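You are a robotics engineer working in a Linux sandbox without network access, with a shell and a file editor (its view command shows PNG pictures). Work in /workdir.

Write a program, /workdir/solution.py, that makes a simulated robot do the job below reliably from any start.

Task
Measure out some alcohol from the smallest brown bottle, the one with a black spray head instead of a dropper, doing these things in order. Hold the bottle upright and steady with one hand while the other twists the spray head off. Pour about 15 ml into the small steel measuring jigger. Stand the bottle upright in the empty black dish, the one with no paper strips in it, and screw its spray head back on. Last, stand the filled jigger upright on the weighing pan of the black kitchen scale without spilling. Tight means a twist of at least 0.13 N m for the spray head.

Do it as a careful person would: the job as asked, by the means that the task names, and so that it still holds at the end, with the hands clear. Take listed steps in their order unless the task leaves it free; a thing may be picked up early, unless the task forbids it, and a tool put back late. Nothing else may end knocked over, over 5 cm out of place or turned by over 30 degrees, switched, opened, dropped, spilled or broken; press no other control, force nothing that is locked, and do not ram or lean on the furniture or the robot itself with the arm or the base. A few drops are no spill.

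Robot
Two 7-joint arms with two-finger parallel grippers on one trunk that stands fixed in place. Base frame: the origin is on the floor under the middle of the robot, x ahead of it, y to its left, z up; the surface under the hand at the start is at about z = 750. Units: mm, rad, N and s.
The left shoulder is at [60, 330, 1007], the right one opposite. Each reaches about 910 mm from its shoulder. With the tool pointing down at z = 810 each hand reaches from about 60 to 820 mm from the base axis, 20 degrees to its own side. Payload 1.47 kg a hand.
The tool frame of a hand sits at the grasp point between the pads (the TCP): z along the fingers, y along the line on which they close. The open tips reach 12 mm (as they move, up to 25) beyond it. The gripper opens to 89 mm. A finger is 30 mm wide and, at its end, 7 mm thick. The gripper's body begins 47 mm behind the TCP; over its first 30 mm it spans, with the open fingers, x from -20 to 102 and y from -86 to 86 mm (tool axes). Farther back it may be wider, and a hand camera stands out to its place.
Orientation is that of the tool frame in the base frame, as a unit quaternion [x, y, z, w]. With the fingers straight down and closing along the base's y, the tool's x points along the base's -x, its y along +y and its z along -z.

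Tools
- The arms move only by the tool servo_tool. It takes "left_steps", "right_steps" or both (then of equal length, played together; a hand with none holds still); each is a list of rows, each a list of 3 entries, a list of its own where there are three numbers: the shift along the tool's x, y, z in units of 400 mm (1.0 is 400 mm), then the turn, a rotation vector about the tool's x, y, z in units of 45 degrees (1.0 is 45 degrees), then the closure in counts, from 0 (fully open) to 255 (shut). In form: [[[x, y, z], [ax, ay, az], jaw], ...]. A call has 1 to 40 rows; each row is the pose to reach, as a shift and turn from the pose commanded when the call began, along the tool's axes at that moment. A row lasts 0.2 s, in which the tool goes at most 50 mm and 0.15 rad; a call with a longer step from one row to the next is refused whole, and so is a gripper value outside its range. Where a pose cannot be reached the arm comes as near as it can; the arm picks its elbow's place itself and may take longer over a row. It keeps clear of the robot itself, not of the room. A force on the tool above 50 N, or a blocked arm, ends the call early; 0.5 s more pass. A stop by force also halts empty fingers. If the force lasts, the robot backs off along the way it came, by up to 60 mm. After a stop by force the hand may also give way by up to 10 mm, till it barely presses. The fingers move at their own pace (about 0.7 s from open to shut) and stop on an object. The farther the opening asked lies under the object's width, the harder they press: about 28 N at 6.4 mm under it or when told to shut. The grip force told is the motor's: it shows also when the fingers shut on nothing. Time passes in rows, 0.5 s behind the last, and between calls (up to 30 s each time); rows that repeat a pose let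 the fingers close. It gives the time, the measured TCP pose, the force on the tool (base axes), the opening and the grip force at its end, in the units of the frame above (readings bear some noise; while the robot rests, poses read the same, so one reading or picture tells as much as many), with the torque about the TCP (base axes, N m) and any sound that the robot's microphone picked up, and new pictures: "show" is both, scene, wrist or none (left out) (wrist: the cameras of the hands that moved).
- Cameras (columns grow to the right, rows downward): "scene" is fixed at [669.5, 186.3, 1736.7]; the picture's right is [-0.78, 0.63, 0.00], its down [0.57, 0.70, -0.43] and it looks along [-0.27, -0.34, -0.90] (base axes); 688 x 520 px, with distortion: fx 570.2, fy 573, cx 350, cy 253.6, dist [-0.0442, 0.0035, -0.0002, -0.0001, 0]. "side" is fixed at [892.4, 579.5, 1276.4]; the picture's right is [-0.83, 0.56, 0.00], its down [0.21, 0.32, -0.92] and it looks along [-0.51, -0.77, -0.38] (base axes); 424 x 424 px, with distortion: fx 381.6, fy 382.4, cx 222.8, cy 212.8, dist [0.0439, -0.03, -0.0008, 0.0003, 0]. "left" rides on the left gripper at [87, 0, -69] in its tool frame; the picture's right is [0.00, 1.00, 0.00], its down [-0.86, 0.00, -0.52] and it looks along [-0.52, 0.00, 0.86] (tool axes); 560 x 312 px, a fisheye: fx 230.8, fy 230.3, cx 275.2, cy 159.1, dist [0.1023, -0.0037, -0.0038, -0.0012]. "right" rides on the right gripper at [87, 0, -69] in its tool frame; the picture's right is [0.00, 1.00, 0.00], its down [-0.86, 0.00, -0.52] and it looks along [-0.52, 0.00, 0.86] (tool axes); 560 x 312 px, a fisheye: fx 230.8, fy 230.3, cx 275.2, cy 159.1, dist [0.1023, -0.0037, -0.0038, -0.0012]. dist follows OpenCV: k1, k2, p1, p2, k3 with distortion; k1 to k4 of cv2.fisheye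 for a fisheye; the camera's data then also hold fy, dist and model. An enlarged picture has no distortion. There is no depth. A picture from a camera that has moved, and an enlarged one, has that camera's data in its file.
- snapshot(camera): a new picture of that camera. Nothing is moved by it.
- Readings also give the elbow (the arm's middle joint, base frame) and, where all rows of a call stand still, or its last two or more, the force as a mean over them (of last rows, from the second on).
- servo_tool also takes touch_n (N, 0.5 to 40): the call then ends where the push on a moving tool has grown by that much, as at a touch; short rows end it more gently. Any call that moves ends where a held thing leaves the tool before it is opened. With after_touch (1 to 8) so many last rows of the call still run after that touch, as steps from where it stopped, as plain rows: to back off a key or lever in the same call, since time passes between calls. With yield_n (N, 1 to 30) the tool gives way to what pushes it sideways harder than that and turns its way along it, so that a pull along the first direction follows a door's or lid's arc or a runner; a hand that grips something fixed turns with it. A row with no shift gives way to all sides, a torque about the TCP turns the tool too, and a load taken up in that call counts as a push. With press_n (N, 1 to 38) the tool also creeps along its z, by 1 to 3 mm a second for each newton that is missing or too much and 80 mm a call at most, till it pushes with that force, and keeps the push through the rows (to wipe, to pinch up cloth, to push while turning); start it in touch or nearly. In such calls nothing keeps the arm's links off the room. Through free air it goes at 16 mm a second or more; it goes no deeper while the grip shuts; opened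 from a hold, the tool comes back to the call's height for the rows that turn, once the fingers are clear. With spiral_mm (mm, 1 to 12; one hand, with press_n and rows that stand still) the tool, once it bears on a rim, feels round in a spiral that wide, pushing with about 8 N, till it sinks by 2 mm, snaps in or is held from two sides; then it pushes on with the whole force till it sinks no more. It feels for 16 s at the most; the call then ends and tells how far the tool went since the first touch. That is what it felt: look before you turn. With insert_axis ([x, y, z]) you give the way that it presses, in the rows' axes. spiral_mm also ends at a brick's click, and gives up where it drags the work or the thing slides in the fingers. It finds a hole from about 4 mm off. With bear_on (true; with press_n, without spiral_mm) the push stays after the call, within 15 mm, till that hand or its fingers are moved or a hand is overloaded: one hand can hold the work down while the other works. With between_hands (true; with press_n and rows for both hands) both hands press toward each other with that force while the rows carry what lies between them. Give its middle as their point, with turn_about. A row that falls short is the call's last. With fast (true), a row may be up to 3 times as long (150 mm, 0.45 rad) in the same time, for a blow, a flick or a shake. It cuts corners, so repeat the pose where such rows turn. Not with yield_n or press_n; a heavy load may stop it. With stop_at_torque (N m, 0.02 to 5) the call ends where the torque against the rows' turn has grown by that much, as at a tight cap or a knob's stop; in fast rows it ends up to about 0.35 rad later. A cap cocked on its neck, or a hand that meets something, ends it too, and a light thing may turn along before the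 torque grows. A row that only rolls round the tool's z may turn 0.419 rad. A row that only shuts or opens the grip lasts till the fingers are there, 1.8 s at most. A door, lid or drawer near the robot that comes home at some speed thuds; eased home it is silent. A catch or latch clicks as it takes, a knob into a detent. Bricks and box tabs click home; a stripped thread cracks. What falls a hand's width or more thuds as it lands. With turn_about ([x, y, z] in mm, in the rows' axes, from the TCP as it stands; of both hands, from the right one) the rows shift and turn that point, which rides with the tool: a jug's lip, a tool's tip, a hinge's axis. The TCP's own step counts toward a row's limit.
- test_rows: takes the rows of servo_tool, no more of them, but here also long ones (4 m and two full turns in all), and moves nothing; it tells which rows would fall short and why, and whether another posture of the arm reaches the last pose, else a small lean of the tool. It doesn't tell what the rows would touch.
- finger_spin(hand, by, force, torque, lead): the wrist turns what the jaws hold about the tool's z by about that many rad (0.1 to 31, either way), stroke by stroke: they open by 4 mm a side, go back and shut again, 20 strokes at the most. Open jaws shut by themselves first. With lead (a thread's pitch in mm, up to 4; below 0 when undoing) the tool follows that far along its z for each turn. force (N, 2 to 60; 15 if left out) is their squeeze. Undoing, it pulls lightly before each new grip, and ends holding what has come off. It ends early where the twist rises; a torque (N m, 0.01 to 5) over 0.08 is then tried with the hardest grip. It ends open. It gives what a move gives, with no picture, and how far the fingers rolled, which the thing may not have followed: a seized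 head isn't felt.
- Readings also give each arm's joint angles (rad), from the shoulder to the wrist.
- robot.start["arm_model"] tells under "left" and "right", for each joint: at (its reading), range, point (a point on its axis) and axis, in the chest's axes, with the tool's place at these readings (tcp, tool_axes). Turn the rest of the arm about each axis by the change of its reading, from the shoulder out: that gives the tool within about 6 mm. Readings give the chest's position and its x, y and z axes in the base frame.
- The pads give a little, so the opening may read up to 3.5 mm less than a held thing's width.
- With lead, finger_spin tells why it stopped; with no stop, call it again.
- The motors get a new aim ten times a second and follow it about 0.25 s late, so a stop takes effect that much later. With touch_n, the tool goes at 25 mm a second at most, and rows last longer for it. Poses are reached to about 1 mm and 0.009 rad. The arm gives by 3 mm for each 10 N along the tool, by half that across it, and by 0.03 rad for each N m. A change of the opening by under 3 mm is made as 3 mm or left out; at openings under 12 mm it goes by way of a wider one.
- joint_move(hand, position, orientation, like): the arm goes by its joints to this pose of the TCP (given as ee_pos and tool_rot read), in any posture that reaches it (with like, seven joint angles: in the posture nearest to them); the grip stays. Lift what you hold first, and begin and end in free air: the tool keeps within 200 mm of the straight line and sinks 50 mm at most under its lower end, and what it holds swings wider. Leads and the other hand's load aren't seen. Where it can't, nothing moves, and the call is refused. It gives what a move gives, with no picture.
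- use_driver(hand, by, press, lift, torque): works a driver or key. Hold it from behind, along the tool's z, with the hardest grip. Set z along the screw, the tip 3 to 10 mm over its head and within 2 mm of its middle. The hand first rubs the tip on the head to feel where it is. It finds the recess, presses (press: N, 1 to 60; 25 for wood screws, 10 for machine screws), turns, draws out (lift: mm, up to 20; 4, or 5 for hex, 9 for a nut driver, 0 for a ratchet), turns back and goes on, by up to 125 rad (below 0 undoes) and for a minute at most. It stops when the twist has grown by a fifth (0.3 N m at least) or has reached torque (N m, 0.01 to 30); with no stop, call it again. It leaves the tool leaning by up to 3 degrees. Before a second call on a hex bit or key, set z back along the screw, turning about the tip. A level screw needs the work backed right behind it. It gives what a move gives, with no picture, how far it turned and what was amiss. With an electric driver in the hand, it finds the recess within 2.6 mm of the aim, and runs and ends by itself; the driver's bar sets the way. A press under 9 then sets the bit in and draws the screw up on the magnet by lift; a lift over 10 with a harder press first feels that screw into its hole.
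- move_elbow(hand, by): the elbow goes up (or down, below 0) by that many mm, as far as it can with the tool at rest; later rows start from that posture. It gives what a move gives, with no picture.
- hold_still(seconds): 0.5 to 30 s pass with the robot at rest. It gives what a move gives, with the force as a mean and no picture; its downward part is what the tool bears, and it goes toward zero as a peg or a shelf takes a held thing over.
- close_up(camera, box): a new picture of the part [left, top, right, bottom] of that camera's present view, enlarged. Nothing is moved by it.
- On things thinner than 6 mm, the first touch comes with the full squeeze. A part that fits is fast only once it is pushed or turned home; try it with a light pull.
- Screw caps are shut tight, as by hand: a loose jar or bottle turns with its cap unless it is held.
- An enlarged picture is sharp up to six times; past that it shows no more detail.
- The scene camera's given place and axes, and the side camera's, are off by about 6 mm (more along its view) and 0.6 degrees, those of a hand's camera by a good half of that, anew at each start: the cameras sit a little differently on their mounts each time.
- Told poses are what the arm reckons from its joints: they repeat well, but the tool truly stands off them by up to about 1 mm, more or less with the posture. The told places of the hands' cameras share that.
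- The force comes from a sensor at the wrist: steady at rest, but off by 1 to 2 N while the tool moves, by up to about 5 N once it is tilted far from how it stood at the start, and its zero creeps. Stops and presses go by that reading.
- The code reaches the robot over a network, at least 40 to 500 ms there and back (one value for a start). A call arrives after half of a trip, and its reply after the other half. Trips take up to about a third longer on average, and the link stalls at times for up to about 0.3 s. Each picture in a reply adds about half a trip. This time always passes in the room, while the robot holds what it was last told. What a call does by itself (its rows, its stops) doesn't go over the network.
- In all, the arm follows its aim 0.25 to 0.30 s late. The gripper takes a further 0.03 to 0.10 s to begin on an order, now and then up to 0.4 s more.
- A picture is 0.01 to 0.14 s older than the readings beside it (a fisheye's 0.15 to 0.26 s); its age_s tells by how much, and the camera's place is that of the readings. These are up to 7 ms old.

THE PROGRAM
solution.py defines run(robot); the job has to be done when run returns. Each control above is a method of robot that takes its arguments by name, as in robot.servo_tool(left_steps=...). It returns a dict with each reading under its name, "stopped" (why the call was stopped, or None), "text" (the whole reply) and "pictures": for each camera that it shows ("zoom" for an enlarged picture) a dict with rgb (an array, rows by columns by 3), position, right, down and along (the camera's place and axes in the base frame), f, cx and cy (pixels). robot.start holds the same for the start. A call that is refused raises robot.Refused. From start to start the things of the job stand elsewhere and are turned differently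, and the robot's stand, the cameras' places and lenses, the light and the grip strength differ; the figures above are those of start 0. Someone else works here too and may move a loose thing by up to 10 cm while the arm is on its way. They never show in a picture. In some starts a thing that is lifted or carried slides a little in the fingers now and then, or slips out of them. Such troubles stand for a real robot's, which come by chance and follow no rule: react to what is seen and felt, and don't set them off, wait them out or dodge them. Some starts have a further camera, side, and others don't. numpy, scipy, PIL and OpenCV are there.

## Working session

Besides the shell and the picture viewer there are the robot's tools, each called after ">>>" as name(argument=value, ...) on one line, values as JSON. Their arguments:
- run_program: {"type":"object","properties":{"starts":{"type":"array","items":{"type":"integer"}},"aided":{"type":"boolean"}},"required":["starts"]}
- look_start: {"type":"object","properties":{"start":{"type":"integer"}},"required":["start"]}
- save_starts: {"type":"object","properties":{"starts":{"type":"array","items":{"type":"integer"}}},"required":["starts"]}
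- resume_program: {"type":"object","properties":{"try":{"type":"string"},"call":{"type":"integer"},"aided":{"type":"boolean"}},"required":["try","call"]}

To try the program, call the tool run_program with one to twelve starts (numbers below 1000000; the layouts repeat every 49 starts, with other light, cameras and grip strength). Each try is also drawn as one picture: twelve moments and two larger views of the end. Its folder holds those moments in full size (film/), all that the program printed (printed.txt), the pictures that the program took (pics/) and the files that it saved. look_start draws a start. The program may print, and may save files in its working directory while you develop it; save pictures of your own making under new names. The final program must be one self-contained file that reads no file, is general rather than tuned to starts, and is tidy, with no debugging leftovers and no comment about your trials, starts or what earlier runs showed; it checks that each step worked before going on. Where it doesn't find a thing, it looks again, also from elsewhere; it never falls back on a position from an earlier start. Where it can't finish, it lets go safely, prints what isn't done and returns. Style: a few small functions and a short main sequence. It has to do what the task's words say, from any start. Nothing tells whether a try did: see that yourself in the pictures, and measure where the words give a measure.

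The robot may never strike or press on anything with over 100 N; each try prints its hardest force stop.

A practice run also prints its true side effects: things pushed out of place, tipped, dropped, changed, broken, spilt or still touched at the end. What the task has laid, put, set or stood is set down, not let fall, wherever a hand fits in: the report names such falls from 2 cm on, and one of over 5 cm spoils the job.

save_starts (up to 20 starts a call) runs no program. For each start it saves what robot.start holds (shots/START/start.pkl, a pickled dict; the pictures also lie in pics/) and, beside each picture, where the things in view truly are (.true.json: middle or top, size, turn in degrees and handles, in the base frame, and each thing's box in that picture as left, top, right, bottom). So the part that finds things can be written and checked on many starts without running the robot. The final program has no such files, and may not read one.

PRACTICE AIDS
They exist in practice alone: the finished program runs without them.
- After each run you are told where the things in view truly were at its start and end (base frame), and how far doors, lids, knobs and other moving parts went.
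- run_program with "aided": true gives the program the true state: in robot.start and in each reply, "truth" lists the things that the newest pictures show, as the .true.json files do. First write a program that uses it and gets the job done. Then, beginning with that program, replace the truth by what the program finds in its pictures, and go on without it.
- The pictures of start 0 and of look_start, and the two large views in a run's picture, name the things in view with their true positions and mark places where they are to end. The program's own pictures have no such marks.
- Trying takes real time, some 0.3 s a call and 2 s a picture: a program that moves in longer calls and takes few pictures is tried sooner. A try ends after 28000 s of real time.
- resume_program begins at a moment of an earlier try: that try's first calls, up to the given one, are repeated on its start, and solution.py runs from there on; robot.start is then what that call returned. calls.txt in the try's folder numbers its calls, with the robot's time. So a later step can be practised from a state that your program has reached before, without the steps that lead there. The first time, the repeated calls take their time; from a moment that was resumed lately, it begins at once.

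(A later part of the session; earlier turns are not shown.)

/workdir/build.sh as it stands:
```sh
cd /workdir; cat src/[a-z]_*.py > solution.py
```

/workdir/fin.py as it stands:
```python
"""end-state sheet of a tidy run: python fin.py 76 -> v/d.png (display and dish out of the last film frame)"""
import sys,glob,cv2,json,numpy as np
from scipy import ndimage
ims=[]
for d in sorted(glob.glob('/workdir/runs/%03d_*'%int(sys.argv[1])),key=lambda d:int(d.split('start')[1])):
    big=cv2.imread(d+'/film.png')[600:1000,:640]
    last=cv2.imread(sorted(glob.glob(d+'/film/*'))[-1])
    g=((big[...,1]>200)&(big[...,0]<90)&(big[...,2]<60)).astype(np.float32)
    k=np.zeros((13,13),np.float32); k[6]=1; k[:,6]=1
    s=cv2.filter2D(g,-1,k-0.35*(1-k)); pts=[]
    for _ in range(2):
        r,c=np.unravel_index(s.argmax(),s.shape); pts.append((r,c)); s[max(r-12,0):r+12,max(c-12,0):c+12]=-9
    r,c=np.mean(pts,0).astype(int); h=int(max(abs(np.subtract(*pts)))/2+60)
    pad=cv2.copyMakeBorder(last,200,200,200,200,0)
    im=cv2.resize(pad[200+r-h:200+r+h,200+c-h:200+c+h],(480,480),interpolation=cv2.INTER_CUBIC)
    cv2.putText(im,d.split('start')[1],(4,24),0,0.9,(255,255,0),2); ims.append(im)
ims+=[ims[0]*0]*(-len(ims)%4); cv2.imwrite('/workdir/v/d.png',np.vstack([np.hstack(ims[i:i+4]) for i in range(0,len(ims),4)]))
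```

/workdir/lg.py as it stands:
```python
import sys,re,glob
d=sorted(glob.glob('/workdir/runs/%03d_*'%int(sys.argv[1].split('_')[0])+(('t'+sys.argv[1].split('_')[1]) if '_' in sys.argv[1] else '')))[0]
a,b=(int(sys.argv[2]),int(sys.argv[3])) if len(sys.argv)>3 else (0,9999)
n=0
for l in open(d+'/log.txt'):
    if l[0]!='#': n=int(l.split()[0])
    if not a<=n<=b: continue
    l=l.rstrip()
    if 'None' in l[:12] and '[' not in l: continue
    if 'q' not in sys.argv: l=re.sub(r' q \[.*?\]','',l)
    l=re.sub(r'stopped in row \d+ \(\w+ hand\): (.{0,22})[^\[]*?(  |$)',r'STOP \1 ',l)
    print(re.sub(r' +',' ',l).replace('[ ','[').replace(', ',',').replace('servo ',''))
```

```bash
cd /workdir; python fin.py 86; cat runs/086_start185/calls.txt | cut -c1-200 | sed -n 130,250p; ls runs/086_start185 runs/086_start185/film
```

```text
130 250.9 s servo_tool
131 251.1 s close_up
132 252.6 s servo_tool
133 252.8 s close_up
134 254.3 s servo_tool
135 254.5 s close_up
136 255.8 s servo_tool
137 256.0 s close_up
138 257.5 s servo_tool
139 257.7 s close_up
140 259.1 s servo_tool
141 259.2 s close_up
142 260.5 s servo_tool
143 260.7 s close_up
144 262.0 s servo_tool
145 262.1 s close_up
146 263.4 s servo_tool
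147 263.6 s close_up
148 264.9 s servo_tool
149 265.1 s close_up
150 266.3 s servo_tool
151 266.5 s close_up
152 267.9 s servo_tool
153 268.1 s close_up
154 269.4 s servo_tool
155 270.5 s servo_tool
156 270.6 s close_up
157 273.9 s servo_tool
158 274.6 s test_rows
159 278.9 s servo_tool
160 279.1 s close_up
161 281.5 s servo_tool
162 283.8 s servo_tool
163 289.5 s servo_tool
164 290.8 s servo_tool
165 291.9 s servo_tool
166 293.8 s servo_tool
167 293.9 s close_up
168 298.4 s joint_move
169 298.6 s test_rows
170 301.4 s servo_tool
171 303.0 s servo_tool
172 305.5 s servo_tool
173 308.4 s servo_tool
174 309.9 s servo_tool
175 311.2 s servo_tool
176 312.9 s servo_tool
177 314.6 s servo_tool
178 317.9 s joint_move
179 319.4 s servo_tool
180 321.6 s servo_tool
181 323.1 s servo_tool
182 323.2 s close_up
183 325.2 s servo_tool
184 328.2 s joint_move
185 330.8 s joint_move
186 331.0 s snapshot
187 332.2 s joint_move
188 332.4 s snapshot
189 341.1 s close_up
190 348.7 s joint_move
191 348.9 s test_rows
192 349.1 s close_up
193 353.0 s servo_tool
194 353.2 s close_up
195 356.9 s servo_tool
196 359.0 s servo_tool
197 360.5 s servo_tool
198 365.0 s servo_tool
199 365.5 s test_rows
200 370.6 s servo_tool
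201 371.7 s servo_tool
202 374.0 s servo_tool
203 379.9 s servo_tool
204 381.5 s servo_tool
205 383.6 s servo_tool
206 384.9 s servo_tool
207 385.1 s close_up
208 389.7 s servo_tool
209 395.3 s joint_move
210 398.9 s joint_move
211 399.1 s test_rows
212 399.3 s close_up
213 403.7 s servo_tool
214 403.9 s close_up
215 407.2 s servo_tool
216 409.3 s servo_tool
217 410.8 s servo_tool
218 415.3 s servo_tool
219 415.8 s test_rows
220 422.1 s servo_tool
221 423.2 s servo_tool
222 424.5 s servo_tool
223 429.7 s servo_tool
224 430.8 s servo_tool
225 432.0 s servo_tool
226 436.9 s servo_tool
227 438.0 s servo_tool
228 439.1 s servo_tool
229 444.4 s servo_tool
230 446.1 s servo_tool
231 448.0 s servo_tool
232 449.5 s servo_tool
233 451.2 s servo_tool
234 452.6 s joint_move
235 452.8 s test_rows
236 454.4 s servo_tool
237 455.9 s servo_tool
238 458.2 s servo_tool
239 460.0 s servo_tool
240 461.5 s servo_tool
241 465.2 s servo_tool
242 466.5 s servo_tool
243 470.4 s joint_move
runs/086_start185:
calls.txt
film
film.png
pics
printed.txt
solution.py

runs/086_start185/film:
00_0s.png
01_27s.png
02_50s.png
03_78s.png
04_100s.png
05_125s.png
06_158s.png
07_198s.png
08_249s.png
09_310s.png
10_395s.png
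11_470s.png
```

View /workdir/runs/086_start185/film.png

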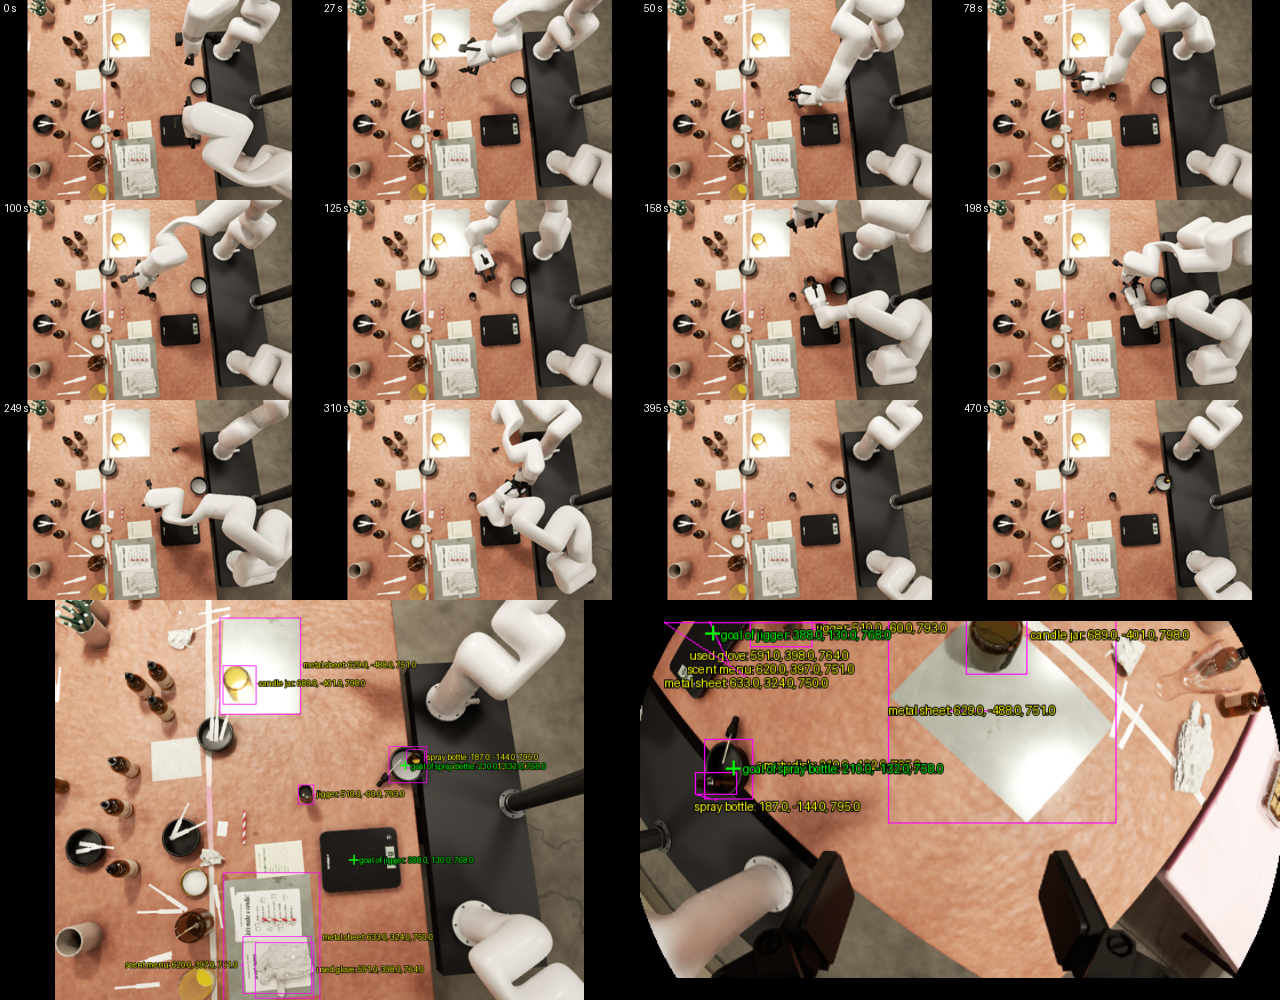

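View /workdir/v/d.png

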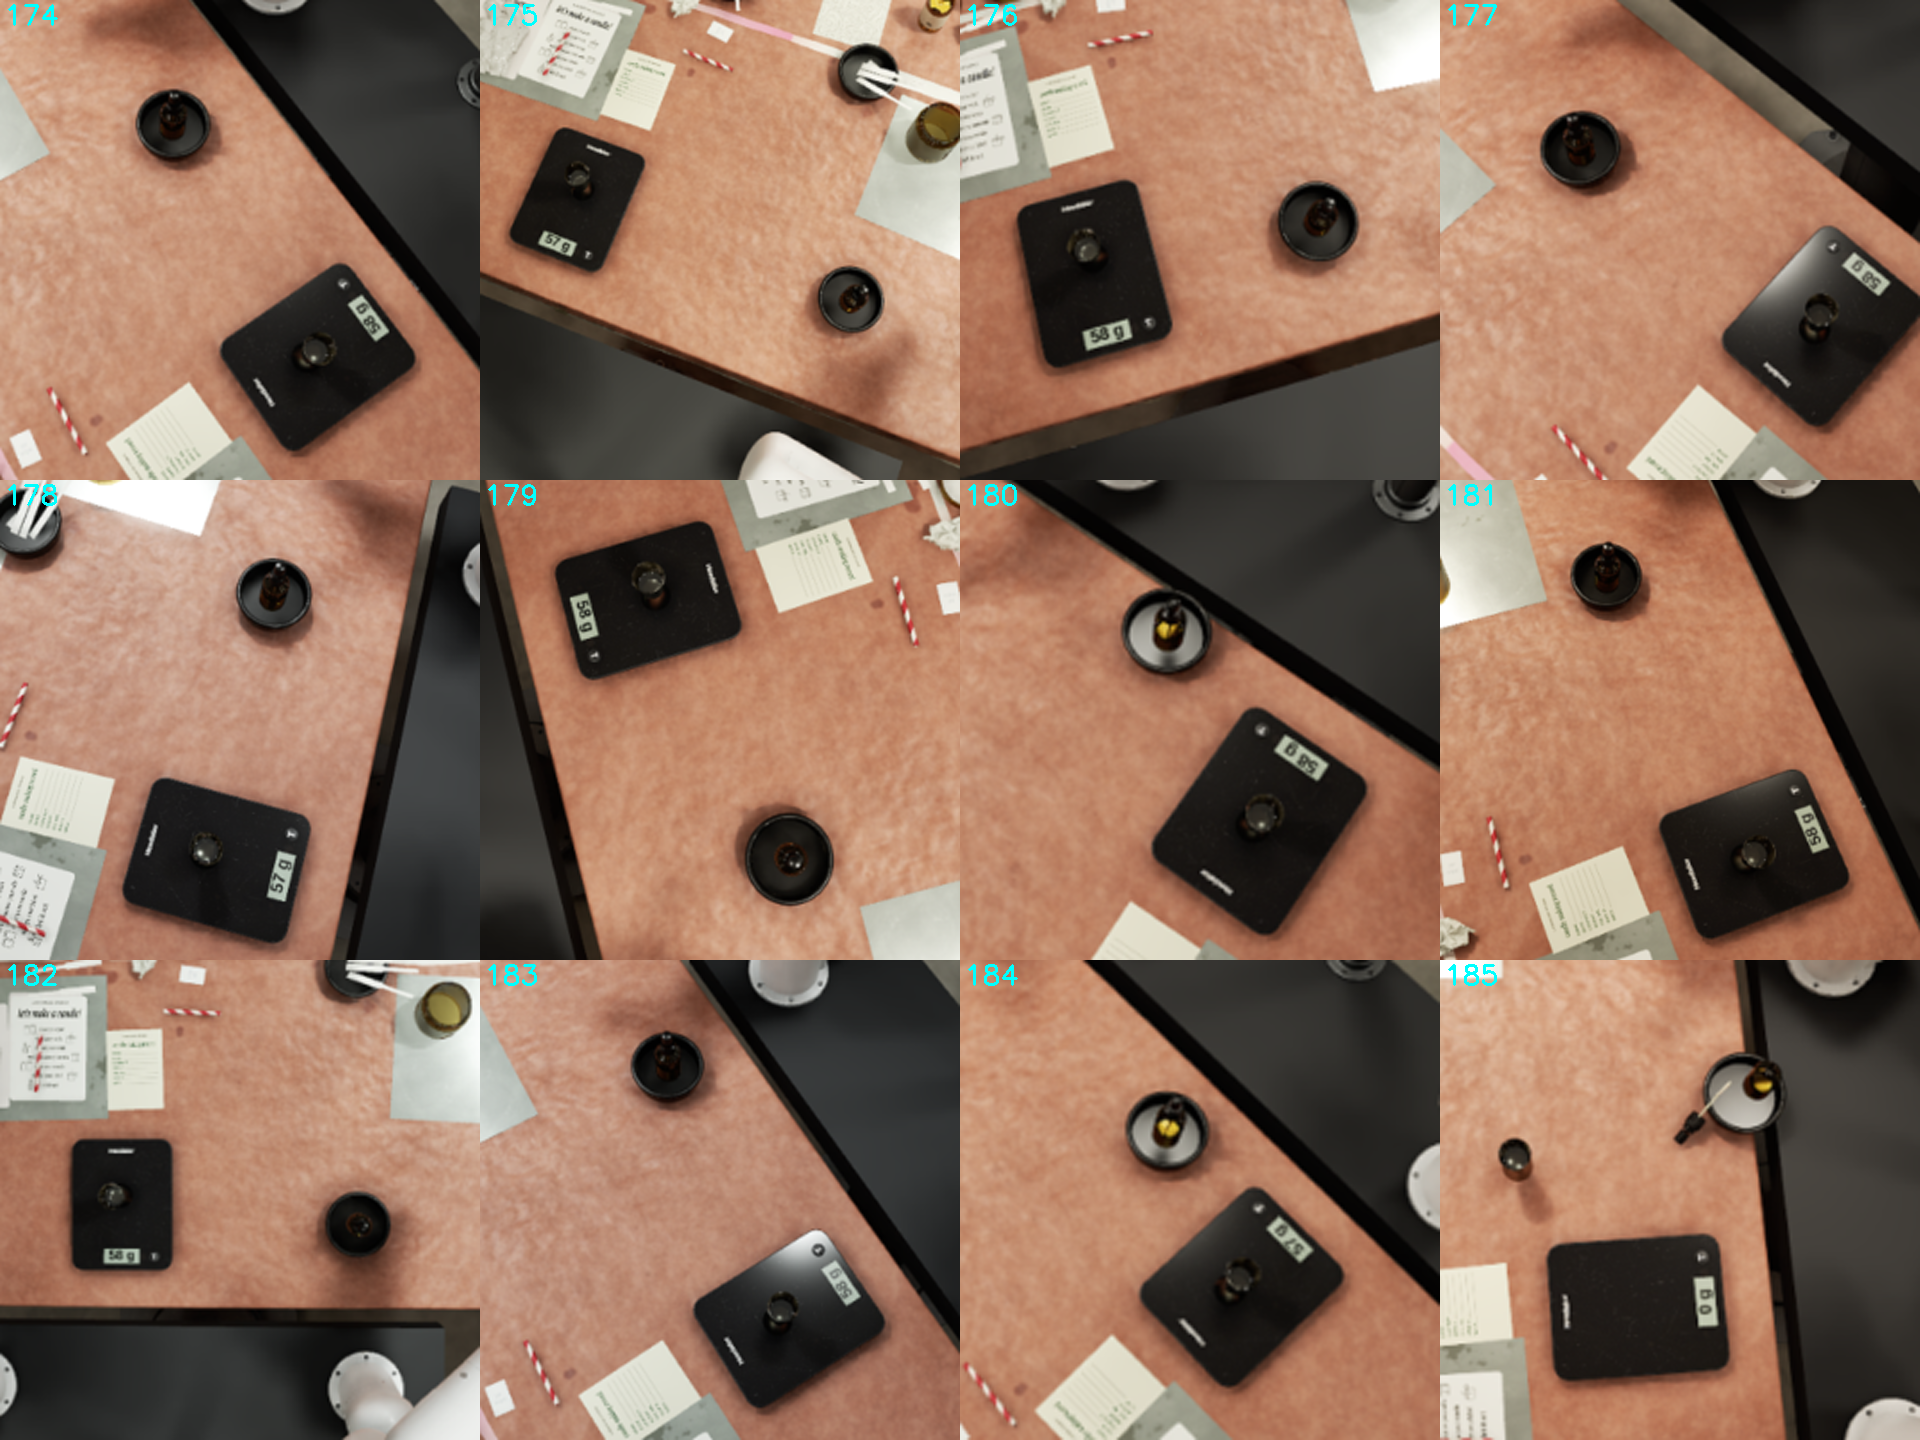

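```bash
cd /workdir && sh build.sh && cat fin.py && cat src/z_dev.py && sed -n 1,70p src/d_arm.py
```

```text
"""end-state sheet of a tidy run: python fin.py 76 -> v/d.png (display and dish out of the last film frame)"""
import sys,glob,cv2,json,numpy as np
from scipy import ndimage
ims=[]
for d in sorted(glob.glob('/workdir/runs/%03d_*'%int(sys.argv[1])),key=lambda d:int(d.split('start')[1])):
    big=cv2.imread(d+'/film.png')[600:1000,:640]
    last=cv2.imread(sorted(glob.glob(d+'/film/*'))[-1])
    g=((big[...,1]>200)&(big[...,0]<90)&(big[...,2]<60)).astype(np.float32)
    k=np.zeros((13,13),np.float32); k[6]=1; k[:,6]=1
    s=cv2.filter2D(g,-1,k-0.35*(1-k)); pts=[]
    for _ in range(2):
        r,c=np.unravel_index(s.argmax(),s.shape); pts.append((r,c)); s[max(r-12,0):r+12,max(c-12,0):c+12]=-9
    r,c=np.mean(pts,0).astype(int); h=int(max(abs(np.subtract(*pts)))/2+60)
    pad=cv2.copyMakeBorder(last,200,200,200,200,0)
    im=cv2.resize(pad[200+r-h:200+r+h,200+c-h:200+c+h],(480,480),interpolation=cv2.INTER_CUBIC)
    cv2.putText(im,d.split('start')[1],(4,24),0,0.9,(255,255,0),2); ims.append(im)
ims+=[ims[0]*0]*(-len(ims)%4); cv2.imwrite('/workdir/v/d.png',np.vstack([np.hstack(ims[i:i+4]) for i in range(0,len(ims),4)]))


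# ---------------------------------------------------------------- development only
np.set_printoptions(precision=1, suppress=True, linewidth=200)
LOG = open('log.txt', 'w', buffering=1)
TRUE, SAVED = {}, []
SHORT = {'spray bottle': 'bottle', 'jigger': 'jigger', 'empty dish': 'dish', 'kitchen scale': 'scale', 'spray head': 'head'}


def tidy(x):
    if isinstance(x, (list, tuple)):
        return '(' + ' '.join(tidy(y) for y in x) + ')'
    return f'{x:.2f}' if isinstance(x, (float, np.floating)) else str(x)


def note(*words, pictures=()):
    import pickle
    kind = next((w.split()[-1] for w in words if isinstance(w, str) and w.split()[-1] in TRUE), None)
    if pictures:
        SAVED.append(0)
        pickle.dump((words, dict(TRUE), [(v.picture, v.eye - v.picture['position']) for v in pictures]), open(f'view{len(SAVED):03d}.pkl', 'wb'))
    if words[0] not in ('look', 'lookout'):
        print('#', *map(tidy, words), *(['| true', TRUE[kind]] if kind else []), *([f'v{len(SAVED)}'] if pictures else []), file=LOG)


class Spy:
    def __init__(self, robot):
        self.robot, self.start, self.Refused, self.count = robot, robot.start, robot.Refused, 0
        self.truth(robot.start)

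    def truth(self, reply):
        out = ''
        for t in reply.get('truth', []):
            if t['name'] in SHORT:
                now = [int(v) for v in (*t['centre'][:2], t['foot_top_z'][0], t.get('tilt', 0), t.get('yaw', 0))]
                if TRUE.get(SHORT[t['name']]) != now:
                    out += f" {SHORT[t['name']]}{now}"
                TRUE[SHORT[t['name']]] = now
        return out

    def __getattr__(self, name):
        def call(**k):
            try:
                r = getattr(self.robot, name)(**k)
            except self.Refused as e:
                print('# refused', name, np.array(k.get('position', 0)), np.array(k.get('like', 0)), e, file=LOG)
                raise
            self.count += 1
            side = k.get('hand') or k.get('camera') or ('left' if 'left_steps' in k else 'right')
            if name == 'test_rows':
                print(self.count, None, side[0], name[:5], r['text'][:400].replace('\n', ' / '), file=LOG)
            elif name in ('snapshot', 'close_up'):
                print(self.count, r.get('t'), side[0], name[:5], self.truth(r), file=LOG)
            else:
                g = lambda key: np.array(r[f'{side}_{key}'])
                R = Rotation.from_quat(g('tool_rot')).as_matrix()
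                angles = np.degrees([np.arctan2(R[0, 1], -R[1, 1]), np.arctan2(-R[2, 2], R[2, 0])])
                odd = [key[:60] for key in r if key not in self.start and 'mean' not in key and 'allow' not in key and 'stopped in' not in key and key != 'truth']
                print(self.count, r['t'], side[0], name[:5], np.r_[g('ee_pos'), angles], 'F', g('ft_force'), 'Tz', g('wrist_torque')[2], 'w', g('opening'),
                      'q', g('joint angles'), (r['stopped'] or '')[:70], *odd, self.truth(r), file=LOG)
            return r
        return call


job = run


def run(robot):
    try:
        job(Spy(robot))
    except Failed as error:
        print('FAILED', error)
        note('FAILED', str(error))
    if 'scale' in TRUE and 'scene' in robot.start['pictures']:
        import pickle
        first = robot.start['pictures']['scene']
        row, column = View(first).project(np.array([TRUE['scale'][0] - 40, TRUE['scale'][1], 770.]))
        box = np.clip([column - 65, row - 65, column + 65, row + 65], 0, [first['rgb'].shape[1], first['rgb'].shape[0]] * 2)
        cv2.imwrite('display.png', robot.close_up(camera='scene', box=box.astype(int).tolist())['pictures']['zoom']['rgb'][..., ::-1])
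# ---------------------------------------------------------------- one arm

class Arm:
    def __init__(self, robot, side, readings):
        self.robot, self.side, self.readings, self.jaw, self.shunned = robot, side, readings, 0, []
        self.chain = Chain(robot.start, side)
        self.home = self.mirrored([440, 520, 1100, -40, 65])
        self.first = View(robot.start['pictures'][side])
        self.mount = (self.first.eye - self.read('ee_pos')) @ self.tool(), self.first.axes @ self.tool()
        self.trust, self.mount_error, readings[f'{side}_lost_at'] = 0, np.zeros(3), self.home
        self.calibrate(self.first.picture)

    def mirrored(self, pose):
        """This arm's counterpart to a pose of the left one."""
        return np.array(pose, float) * [1, self.chain.sign, 1, self.chain.sign, 1]

    def read(self, name):
        return np.array(self.readings[f'{self.side}_{name}'])

    def tool(self):
        return Rotation.from_quat(self.read('tool_rot')).as_matrix()

    def pose(self, heading=0):
        """The present pose, its heading told as near as may be to the given one."""
        tool = self.tool()
        turned, pitch = np.degrees([np.arctan2(tool[0, 1], -tool[1, 1]), np.arctan2(-tool[2, 2], tool[2, 0])])
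        return np.array([*self.read('ee_pos'), heading + (turned - heading + 180) % 360 - 180, pitch])

    def bearing(self, place):
        x, y = place[:2] - self.chain.points[0, :2]
        return np.degrees(np.arctan2(y, x))

    def call(self, name, **arguments):
        """Make a call that moves the arm; tells what stopped it, and notes where either hand loses its load."""
        try:
            self.readings.update(getattr(self.robot, name)(**arguments))
        except self.robot.Refused as reason:
            raise Unreachable(f'the {self.side} arm cannot make a move: {reason}') from None
        stopped = self.readings['stopped'] or ''
        if LOSS in stopped:
            side = 'left' if 'left hand' in stopped else 'right'
            self.readings[f'{side}_lost_at'] = self.readings[f'{side}_ee_pos']
            if side == self.side:
                raise Slipped(f'the {side} hand lost what it held')
        return stopped

    def rows(self, way):
        tcp, tool = self.read('ee_pos'), self.tool()
        shifts = (way[:, :3] - tcp) @ tool / 400
        turns = Rotation.from_matrix(tool.T @ frame(way)).as_rotvec(degrees=True) / 45
        return {f'{self.side}_steps': [[*row, self.jaw] for row in zip(shifts.tolist(), turns.tolist())]}

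    def passes(self, keys):
        """The robot's own verdict on a path from here; it knows better than the plan where its arms would meet."""
        way = np.array(trace([self.pose(keys[0][3]), *keys], 1000, 60))
        try:
            return f'{self.side} hand would fall short' not in self.robot.test_rows(**self.rows(way))
        except self.robot.Refused:  # too long to tell
            return True

    def move(self, *keys, step=40, turn=8, slack=6, **feel):
        """Servo through the poses. With a `feel` option, tells whether that stopped the move."""
        goal = np.asarray(keys[-1])
        way, stopped = np.array(trace([self.pose(keys[0][3]), *keys], step, turn) + [goal]), ''
        while len(way) and not stopped:
            done = 40 if len(way) <= 40 else 30
            stopped = self.call('servo_tool', **self.rows(way[:done]), **feel)
            if LOSS in stopped:  # that of the other hand, so this one goes on
                stopped, done = '', np.abs(way - self.pose(way[0, 3])).sum(1).argmin()
            way = way[done:]
```

>>> run_program(starts=[185], aided=true)

```text
start 185: the program ran to its end; ended at 405 s after 221 calls; force stops 0; side effects: none; picture: runs/087_start185/film.png
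truly, at the start (base frame, mm): spray bottle middle [725.0, -144.0, 790.0], turned -50.0 degrees; jigger middle [711.0, 126.0, 793.0], turned 25.0 degrees; empty dish middle [238.0, -113.0, 765.0], turned 178.0 degrees; kitchen scale pan top [388.0, 130.0, 768.0], turned -90.0 degrees; kitchen scale middle [370.0, 130.0, 759.0], turned -90.0 degrees; kitchen scale tare button middle [284.0, 75.0, 769.0], slid to -0.0 (shut 0.0, open 2.0)
truly, at the end (base frame, mm): spray bottle middle [242.0, -116.0, 795.0], turned 70.0 degrees; jigger middle [384.0, 128.0, 811.0], turned 7.0 degrees; empty dish middle [238.0, -113.0, 765.0], turned 178.0 degrees; kitchen scale pan top [388.0, 130.0, 768.0], turned -90.0 degrees; used glove middle [591.0, 398.0, 764.0]; ink pad middle [560.0, 675.0, 758.0], turned -90.0 degrees; metal sheet middle [629.0, -488.0, 751.0], turned -93.0 degrees; scent menu middle [620.0, 397.0, 751.0], turned -88.0 degrees; candle jar middle [689.0, -401.0, 798.0], turned -20.0 degrees; rubber stamp middle [495.0, 785.0, 789.0], turned -90.0 degrees; metal sheet middle [633.0, 324.0, 750.0], turned -89.0 degrees; fork middle [712.0, 551.0, 757.0], turned 150.0 degrees
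truly, parts that move: kitchen scale tare button slides from 0 (shut) to 2 (open) mm: -0 at the start, -0 to -0 on the way, -0 at the end; spray button slides from 0 (shut) to 4 (open) mm: -0 at the start, -0 to -0 on the way, -0 at the end
```

```bash
cd /workdir && ls runs/086_start185/pics | grep png | tail -22; cat runs/086_start185/printed.txt; cat mont.py; cat exp.sh; cat body_rec.py | head -60; python lg.py 87_185 120 221 q | cut -c1-200 | grep -v "^# pour"
```

```text
167_zoom.png
169_zoom.png
171_zoom.png
173_zoom.png
175_zoom.png
177_zoom.png
180_zoom.png
182_zoom.png
184_zoom.png
186_zoom.png
189_zoom.png
194_zoom.png
202_zoom.png
218_zoom.png
223_right.png
225_right.png
226_zoom.png
230_zoom.png
232_zoom.png
246_zoom.png
252_zoom.png
254_zoom.png
Not done: screwing the spray head on; standing 15 ml on the scale (lost hold of the bottle).
import sys, cv2, numpy as np
out=sys.argv[1]; cols=int(sys.argv[2]); w=int(sys.argv[3]); fs=sys.argv[4:]
ims=[]
for f in fs:
    im=cv2.imread(f)
    im=cv2.resize(im,(w,int(im.shape[0]*w/im.shape[1])),interpolation=cv2.INTER_AREA if w<im.shape[1] else cv2.INTER_CUBIC)
    cv2.putText(im,'/'.join(f.replace('pics/','').split('/')[-2:])[:-4],(4,14),0,0.45,(0,255,0),1)
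    ims.append(im)
h=max(i.shape[0] for i in ims)
ims=[np.pad(i,((0,h-i.shape[0]),(0,0),(0,0))) for i in ims]
while len(ims)%cols: ims.append(ims[0]*0)
cv2.imwrite(out,np.vstack([np.hstack(ims[i:i+cols]) for i in range(0,len(ims),cols)]))
cd /workdir; cat src/[a-y]_*.py src/y_exp.txt body.py src/z_dev.py > solution.py
def run(robot):
    t = robot.start['t']
    if t < 100:
        scene = resumed(robot, '031_start4' if t > 59 else '031_start6'); arm = scene.arms[0]
        scene.search(arm, 'jigger', arm.pose())
        lay_out(scene)
    else:
        scene = resumed(robot, '031_start2'); holder, twister = scene.arms
        lost_at = (holder.pose() + twister.pose()) / 2
        pour(scene, holder)
        set_down(scene, holder, 'bottle', 'dish')
        holder = close_bottle(scene, holder, lost_at)
        note('in dish', let_go(scene, holder, 'bottle', 'bottle'))
        carry(scene, 'jigger', 'scale')
120 224.9 r [496.6 -95.6 861.6 67.6 93.9] F [0.4 0.1 -0.5] Tz -0.02 w 36.7 q [0.1 0.3 0.5 2. -0.2 0.9 -0.5] bottle[496,-96,821,79,-18]
# level 0.72 [511.7 -59.6 752.1] 37.00 0.65 v32
122 226.3 r [496.7 -95.4 862.4 68. 95.1] F [0.3 0.1 -0.6] Tz -0.02 w 36.7 q [0.1 0.3 0.5 2. -0.2 1. -0.5] bottle[497,-96,823,80,-18]
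123 None r close bottle[496,-96,823,80,-18]
# level 0.69 [511.7 -59.7 751.6] 41.50 0.52 v33
124 227.8 r [496.3 -95.8 862. 67.8 95.9] F [0.2 -0.1 -0.6] Tz -0.01 w 36.7 q [0.1 0.3 0.5 2. -0.2 1. -0.5] bottle[496,-97,823,81,-19]
# level 0.72 [511.7 -59.6 752.1] 43.00 0.80 v34
126 229.3 r [496.4 -94.6 862.7 67.9 97. ] F [0.1 0.2 -0.8] Tz -0.01 w 36.7 q [0.1 0.3 0.5 2. -0.3 1. -0.5] bottle[496,-96,824,82,-19]
# level 0.67 [511.4 -59.6 751.1] 45.50 0.90 v35
128 230.7 r [495.9 -95.1 862.5 67.8 98.3] F [0.3 -0.3 -0.8] Tz -0.02 w 36.7 q [0.1 0.3 0.5 2. -0.3 1. -0.5] bottle[496,-97,825,83,-20]
# level 0.69 [511.4 -59.9 751.4] 47.00 0.87 v36
130 232.2 r [497.2 -95.1 863.3 67.7 98.8] F [0.3 0. -0.8] Tz -0.02 w 36.7 q [0.1 0.3 0.5 2. -0.3 1. -0.5] bottle[497,-97,826,84,-20]
# level 0.79 [511.4 -59.6 751.4] 49.50 0.81 v37
132 233.6 r [497.1 -94.3 863.2 68.2 99.8] F [0.4 -0.1 -0.4] Tz -0.02 w 36.7 q [0.1 0.3 0.5 1.9 -0.3 1.1 -0.5] bottle[496,-96,827,85,-20]
# level 0.62 [511.4 -59.6 751.4] 52.00 0.88 v38
134 235.1 r [496.9 -94.6 863.2 67.8 101. ] F [0.2 0. -0.8] Tz -0.02 w 36.7 q [0.1 0.4 0.5 1.9 -0.3 1.1 -0.5] bottle[496,-96,828,86,-21]
# level 0.68 [511.4 -59.9 751.4] 53.50 0.86 v39
136 236.5 r [496.7 -94.4 864.1 67.7 102.2] F [0.4 -0.2 -0.5] Tz -0.03 w 36.7 q [0.1 0.4 0.5 1.9 -0.3 1.1 -0.4] bottle[496,-96,829,87,-21]
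# level 0.67 [511.4 -59.9 751.1] 56.50 0.89 v40
138 238.2 r [496.4 -95.7 861.8 67.7 93.8] F [0.2 -0.2 -0.4] Tz -0.01 w 36.7 q [0.1 0.3 0.5 2. -0.2 0.9 -0.5] bottle[496,-97,821,79,-18]
139 239.3 r [496.5 -95.5 861.7 67.7 93.8] F [0.2 0. -0.3] Tz -0.01 w 36.7 q [0.1 0.3 0.5 2. -0.2 0.9 -0.5] bottle[496,-96,821,79,-18]
# level 0.64 [511.7 -59.3 751.7] 58.50 0.92 v41
141 242.8 r [505.6 -71.6 912.4 68.1 15. ] F [0.5 -0.2 -0.3] Tz 0.06 w 36.7 q [-0.5 0.2 0.7 2.5 1.9 1. -2.6] bottle[509,-64,870,0,-1]
# bring bottle 1.16 [377.3 -224.8 935.3 139.9 45. ] 68.06 | true [509,-64,870,0,-1]
143 247.6 r [377.6 -224.6 935.9 140. 45.2] F [0.1 0.2 -0.6] Tz 0.01 w 36.7 q [-0.5 0.1 0.5 2.1 0.4 1.6 -2.6] bottle[373,-221,883,30,69]
# fine dish 0.40 [241.8 -115.8 750. 0. ] | true [238,-113,750,0,178] v42
145 250.1 r [247.6 -120.5 936.1 139.6 14.9] F [0.6 -0.2 -0.8] Tz 0.03 w 36.7 q [-0.5 0.1 0.6 2.4 0.8 1.7 -2.7] bottle[241,-115,894,0,71]
146 252.4 r [247.5 -121.1 842.1 140.2 15.2] F [0.4 0.3 -0.4] Tz 0.06 w 36.7 q [-0.4 0.4 0.6 2.4 0.7 1.4 -2.7] bottle[241,-116,800,0,72]
147 258.3 r [248.5 -121. 797.4 140. 15.1] F [0.5 -0.2 0.4] Tz 0.07 w 36.7 q [-0.4 0.6 0.5 2.4 0.6 1.3 -2.8] STOP the force on the tool bottle[242,-116,755,0,71]
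148 259.6 r [248.4 -121. 797.4 140. 15.1] F [0.5 0.2 0.1] Tz 0.07 w 53.6 q [-0.4 0.6 0.5 2.4 0.6 1.3 -2.8]
149 260.7 r [247.3 -120.9 797.4 140. 15.1] F [0.4 0.4 0.2] Tz 0.07 w 53.6 q [-0.4 0.6 0.5 2.4 0.6 1.3 -2.8]
150 262.2 r [247.3 -121. 797.4 140.1 15.1] F [0.5 -0.1 0. ] Tz 0.07 w 36.7 q [-0.4 0.6 0.5 2.4 0.6 1.3 -2.8]
# neck bottle 0.35 [243.4 -118.1 755. 0. ] [241.8 -115.8 755. 0. ] | true [242,-116,755,0,71] v43
# refused joint_move [340.9 202.1 1049. ] [-0.7 1.6 2.5 2.2 -1. 2.3 -2.2] it found no way there; nothing moved
# refused joint_move [340.9 202.1 1049. ] [-1.4 1.1 2.3 2.3 -0.7 1.8 -2.6] it found no way there; nothing moved
# refused joint_move [340.9 202.1 1049. ] [2.2 0.2 -2. 1.9 -2.9 -1.4 -0.5] it found no way there; nothing moved
152 266.5 l joint [664.7 391.9 1280. -150. 166.1] F [-0.3 0.5 0.3] Tz -0.11 w 21.6 q [2. 0.3 -2.3 2. -1.1 0. -1.1] head[702,406,1253,80,163]
# refused joint_move [340.9 202.1 1049. ] [2.2 0.2 -2. 1.9 -2.9 -1.4 -0.5] it found no way there; nothing moved
# refused joint_move [558. 128.3 1142.5] [2.1 0.3 -2.1 1.9 -2. -0.7 -0.8] it found no way there; nothing moved
# refused joint_move [340.9 202.1 1049. ] [-1. -0.3 1.2 1.9 -2.9 -1.4 -0.6] it found no way there; nothing moved
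# refused joint_move [579. 167.1 1121.6] [0.5 0. -0.5 1.9 -2. -0.7 -0.9] it found no way there; nothing moved
153 269.5 l joint [681.4 264.5 1138.2 -172. 152.5] F [0.1 0.9 0.2] Tz -0.16 w 21.6 q [1.2 0.1 -1.4 2. -1.5 -0.3 -1. ] head[718,259,1093,67,141]
154 271.4 l joint [579. 166.7 1121.4 162. 143.9] F [0.2 0.6 0.3] Tz -0.13 w 21.6 q [0.7 0. -0.7 1.9 -2. -0.7 -0.9] head[606,145,1068,60,119]
155 274.7 l joint [340.7 202.4 1048.9 140. 90. ] F [-0.4 0.2 0. ] Tz -0.01 w 21.6 q [-1. -0.3 1.2 1.9 -2.9 -1.4 -0.6] head[340,203,967,1,92]
157 278.5 l [242.7 -116.2 997.4 140.2 90. ] F [-0.3 0.2 0.2] Tz 0.0 w 21.6 q [-1.4 -0.9 1.9 1.2 -2.3 -1.6 -0. ] head[242,-116,915,1,92]
158 280.4 l [241.1 -115.5 960. 175. 90.1] F [-0.3 0.1 0.1] Tz -0.01 w 21.6 q [-1.3 -1. 1.8 1.3 -2.2 -1.5 0.5] head[240,-116,878,1,127]
159 287.1 l [241.9 -116. 902.3 175.4 89.7] F [-0.1 0.1 0. ] Tz -0.01 w 21.6 q [-1.3 -1. 1.8 1.4 -2.2 -1.4 0.4] head[241,-116,822,0,126]
160 293.1 l [242.1 -116.1 856.8 175. 90.1] F [-0.5 0.3 0.4] Tz 0.0 w 21.6 q [-1.3 -1. 1.9 1.5 -2.1 -1.3 0.4] STOP the force on the tool head[241,-116,777,1,126]
161 296.7 l [243.1 -116.4 848.4 174.8 89.5] F [-1. 0.6 0.8] Tz 0.0 w 21.6 q [-1.3 -1.1 1.9 1.5 -2.1 -1.3 0.4] STOP it sank and bears agai head[242,-116,768,0,125]
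162 301.2 l [242.6 -116.6 847.8 105.3 89.8] F [-1. -2.1 -0.4] Tz -0.01 w 21.6 q [-1.4 -0.9 2.1 1.5 -2.3 -1.2 -0.7] head[242,-116,768,0,56]
# turned 69.85 False
163 302.5 l [243.3 -116.6 847.9 105.3 89.9] F [-0.4 -0.1 0. ] Tz -0.01 w 31.7 q [-1.4 -0.9 2.1 1.5 -2.3 -1.2 -0.7]
164 305.3 l [243.3 -116.2 849.9 174.8 90. ] F [-0.4 0.1 0.2] Tz 0.0 w 31.7 q [-1.3 -1.1 1.9 1.5 -2.1 -1.3 0.4]
165 306.6 l [243.3 -116.3 849.8 174.8 90. ] F [-0.5 -0.1 0.1] Tz 0.0 w 22.0 q [-1.3 -1.1 1.9 1.5 -2.1 -1.3 0.4]
166 311.1 l [243.1 -116.9 849.3 105.3 90. ] F [-2.4 -1.4 0.3] Tz 0.0 w 22.0 q [-1.4 -0.9 2.1 1.5 -2.3 -1.2 -0.7] head[242,-116,767,0,-14]
# turned 139.70 False
167 312.4 l [243.4 -116.4 849.2 105.3 90.3] F [-0.5 0.1 -0.1] Tz 0.0 w 32.0 q [-1.4 -0.9 2.1 1.5 -2.3 -1.2 -0.7]
168 315.1 l [243.6 -116.6 849.8 175.2 89.9] F [-0.2 0. 0.3] Tz 0.0 w 32.0 q [-1.3 -1.1 1.9 1.5 -2.1 -1.3 0.4]
169 316.5 l [243.4 -116.5 849.5 175.2 89.9] F [-0.4 0.2 0.2] Tz -0.01 w 22.0 q [-1.3 -1.1 1.9 1.5 -2.1 -1.3 0.4]
170 321.0 l [242.7 -116.4 848.9 105.2 90. ] F [-1.2 -2.2 0. ] Tz 0.0 w 22.0 q [-1.4 -0.9 2.1 1.5 -2.3 -1.2 -0.7] head[242,-116,767,0,-84]
# turned 209.61 False
171 322.4 l [243.5 -116.5 848.9 105.2 90. ] F [-0.4 0.1 -0.1] Tz -0.01 w 32.0 q [-1.4 -0.9 2.1 1.5 -2.3 -1.2 -0.7]
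172 325.1 l [243.1 -115.7 849.5 174.8 90.2] F [-0.3 0.2 -0.1] Tz -0.01 w 32.0 q [-1.3 -1.1 1.8 1.5 -2.1 -1.3 0.4]
173 326.4 l [243.1 -116. 849.6 174.8 90.2] F [-0.5 -0.6 0. ] Tz 0.0 w 21.6 q [-1.3 -1.1 1.8 1.5 -2.1 -1.3 0.4]
174 330.9 l [242.6 -116.9 849.1 105.4 90.2] F [-1.1 -1.1 -0.3] Tz 0.0 w 21.6 q [-1.4 -0.9 2.1 1.5 -2.3 -1.2 -0.7] head[242,-116,766,0,-153]
# turned 279.30 False
175 332.2 l [243.1 -116.4 848.8 105.4 90.2] F [-0.2 0.2 -0.3] Tz 0.0 w 31.7 q [-1.4 -0.9 2.1 1.5 -2.3 -1.2 -0.7]
176 334.9 l [243. -116.5 849.5 175.1 90. ] F [-0.3 0.1 0.1] Tz 0.0 w 31.7 q [-1.3 -1.1 1.9 1.5 -2.1 -1.3 0.4]
177 336.2 l [243.1 -116.5 849.5 175. 90. ] F [-0.3 0.2 0.3] Tz 0.0 w 22.0 q [-1.3 -1.1 1.9 1.5 -2.1 -1.3 0.4]
178 340.7 l [242.8 -116.9 848.9 105.3 90. ] F [-1.3 -0.8 -0.3] Tz 0.16 w 22.0 q [-1.4 -0.9 2.1 1.5 -2.3 -1.2 -0.7] head[242,-116,766,0,137]
# turned 349.15 False
179 342.0 l [243. -116.7 848.9 105. 89.8] F [-0.4 0.3 -0.3] Tz -0.01 w 32.0 q [-1.4 -0.9 2.1 1.5 -2.3 -1.2 -0.7] head[242,-116,766,0,138]
180 344.7 l [242.6 -116.6 849.9 175.3 90.1] F [-0.3 0.2 0. ] Tz 0.0 w 32.0 q [-1.3 -1.1 1.8 1.5 -2.1 -1.3 0.4]
181 346.1 l [242.8 -116.4 850. 175.3 90.1] F [-0.2 0.9 0.2] Tz -0.01 w 22.0 q [-1.3 -1.1 1.8 1.5 -2.1 -1.3 0.4]
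182 348.4 l [243. -116.2 849.8 161.1 90.1] F [-0.4 0.5 0. ] Tz -0.09 w 22.0 q [-1.3 -1. 1.9 1.5 -2.1 -1.3 0.1] STOP the torque grew by the bottle[242,-116,755,0,70] head[242,-116,765,0,124]
# turned 363.16 True
183 349.9 l [243.1 -116.1 849.8 161.6 90.1] F [-0.3 0.4 -0.2] Tz 0.0 w 45.4 q [-1.3 -1. 1.9 1.5 -2.1 -1.3 0.2]
184 351.6 l [241.9 -115.9 998.1 161.6 90.1] F [-0.3 0.4 0. ] Tz -0.01 w 45.4 q [-1.4 -0.9 1.8 1.2 -2.2 -1.6 0.3]
185 353.2 l [241.8 -116. 997.8 161.6 90.1] F [-0.3 0.3 0. ] Tz -0.01 w 88.6 q [-1.4 -0.9 1.8 1.2 -2.2 -1.6 0.3]
186 358.1 l joint [439.6 520. 1100.5 -39.9 65. ] F [0.1 0.6 0. ] Tz -0.06 w 88.6 q [-2.4 0.7 2.1 2. -0.3 1.3 -0.9]
187 359.4 r [248.2 -121.1 797.6 139.3 15. ] F [0.5 0.5 -0.2] Tz 0.09 w 61.6 q [-0.4 0.6 0.5 2.4 0.6 1.3 -2.8]
188 361.5 r [313.8 -177.3 850.6 139.8 15.1] F [0.4 0.7 0. ] Tz 0.11 w 61.6 q [-0.5 0.5 0.5 2.2 0.5 1.6 -2.7]
189 363.1 r [313.8 -177.1 850.5 139.8 15.1] F [0.4 0.9 0. ] Tz 0.12 w 88.9 q [-0.5 0.5 0.5 2.2 0.5 1.6 -2.7]
# fine bottle 0.49 [242.2 -117. 755. 0. ] | true [242,-116,755,0,70] v44
191 365.0 r [292.2 -158.7 1002.2 139.3 14.9] F [0.5 0.6 0. ] Tz 0.1 w 88.9 q [-0.6 0.1 0.6 2.3 0.7 1.9 -2.6]
# plan jigger [510.7 -60.3 750. 0. ] ((1.07 left -91.56) (0.48 right 77.08)) | true [511,-60,750,0,-14]
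192 367.7 r joint [498.3 -115.3 1008.7 77.2 30. ] F [0.1 0.2 0.6] Tz -0.01 w 88.9 q [-0.5 -0.2 0.6 2.3 1.4 1.1 -2.1]
# fine jigger 0.69 [510.7 -60.7 750. 0. ] | true [511,-60,750,0,-14] v45
195 369.9 r [492.3 -139.6 863. 76.9 29.9] F [0.3 0.1 0.3] Tz 0.02 w 88.9 q [-0.5 0.2 0.5 2.4 1.5 0.9 -2.5]
# fine jigger 0.82 [511. -60.3 750. 0. ] | true [511,-60,750,0,-14] v46
197 371.8 r [492.1 -140.9 863.2 76.9 30. ] F [0.4 0.2 0.5] Tz 0.03 w 59.8 q [-0.5 0.2 0.5 2.4 1.5 0.9 -2.5]
198 373.9 r [509.9 -64.2 788.7 77.1 29.8] F [0.1 0. 0.5] Tz 0.0 w 59.8 q [-0.3 0.5 0.6 2.3 1.7 0.7 -2.7]
199 375.5 r [510. -64. 788.7 77.1 29.9] F [0.2 0.1 0.6] Tz 0.01 w 31.0 q [-0.3 0.5 0.6 2.3 1.7 0.7 -2.7]
200 380.0 r [511. -64.4 928.4 77.1 29.9] F [0.4 0.3 -0.3] Tz 0.03 w 31.0 q [-0.3 0.1 0.6 2.3 1.5 0.8 -2.2] jigger[512,-60,890,0,-14]
# bring jigger 0.22 [412.8 -60.6 946.5 97.6 30. ] 77.07 | true [512,-60,890,0,-14]
202 382.8 r [412. -59.9 946.8 97.7 30.2] F [0.7 0.2 -0.4] Tz 0.07 w 31.0 q [-0.4 -0.1 0.6 2.4 1.3 1.2 -2.3] jigger[412,-56,908,0,7]
# fine scale 0.68 [368.4 127.2 750. 0. ] | true [370,130,750,0,-90] v47
204 385.6 r [384.3 122.5 946.9 97.4 29.8] F [0.5 0.2 -0.3] Tz 0.06 w 31.0 q [-0.1 0.2 0.9 2.2 1.5 0.7 -2.2] jigger[384,127,908,0,6]
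205 387.9 r [384.4 123.1 851.5 97.5 30.2] F [0.6 0.4 0. ] Tz 0.06 w 31.0 q [-0. 0.5 0.8 2.2 1.6 0.5 -2.5] jigger[384,127,813,0,6]
206 393.7 r [384.5 123.4 806.7 97.7 30.2] F [0.5 0.4 0.7] Tz 0.03 w 31.0 q [0. 0.6 0.8 2.2 1.6 0.5 -2.6] STOP the force on the tool jigger[384,128,768,0,7]
207 395.2 r [384.2 122.5 806.7 97.7 30.2] F [0.4 0.6 0.4] Tz 0.04 w 60.5 q [0. 0.6 0.8 2.2 1.6 0.5 -2.6]
208 397.3 r [394.6 45.3 881.1 97.8 29.8] F [0.6 0.5 -0.1] Tz 0.06 w 60.5 q [-0.2 0.2 0.8 2.4 1.5 0.8 -2.4]
209 398.9 r [394.5 45.8 881.2 97.9 29.8] F [0.5 0.3 0.1] Tz 0.05 w 88.6 q [-0.2 0.2 0.8 2.4 1.5 0.8 -2.4]
# fine jigger 0.77 [383.4 127.2 768. 0. ] | true [384,128,768,0,7] v48
211 401.0 r [390.6 71.5 1026.9 97.6 29.9] F [0.3 0.5 0. ] Tz 0.03 w 88.6 q [-0.2 -0.2 0.8 2.3 1.4 1. -2. ]
# level 0.60 [383.1 127.6 767.8] 58.50 0.69 v49
# final 15.67
213 404.4 r joint [441.2 -519.1 1100.2 39.9 64.9] F [0.4 0.1 0.4] Tz 0.0 w 88.6 q [-0.6 -0.3 -0.1 2. 0.4 1.3 -1.4]
```

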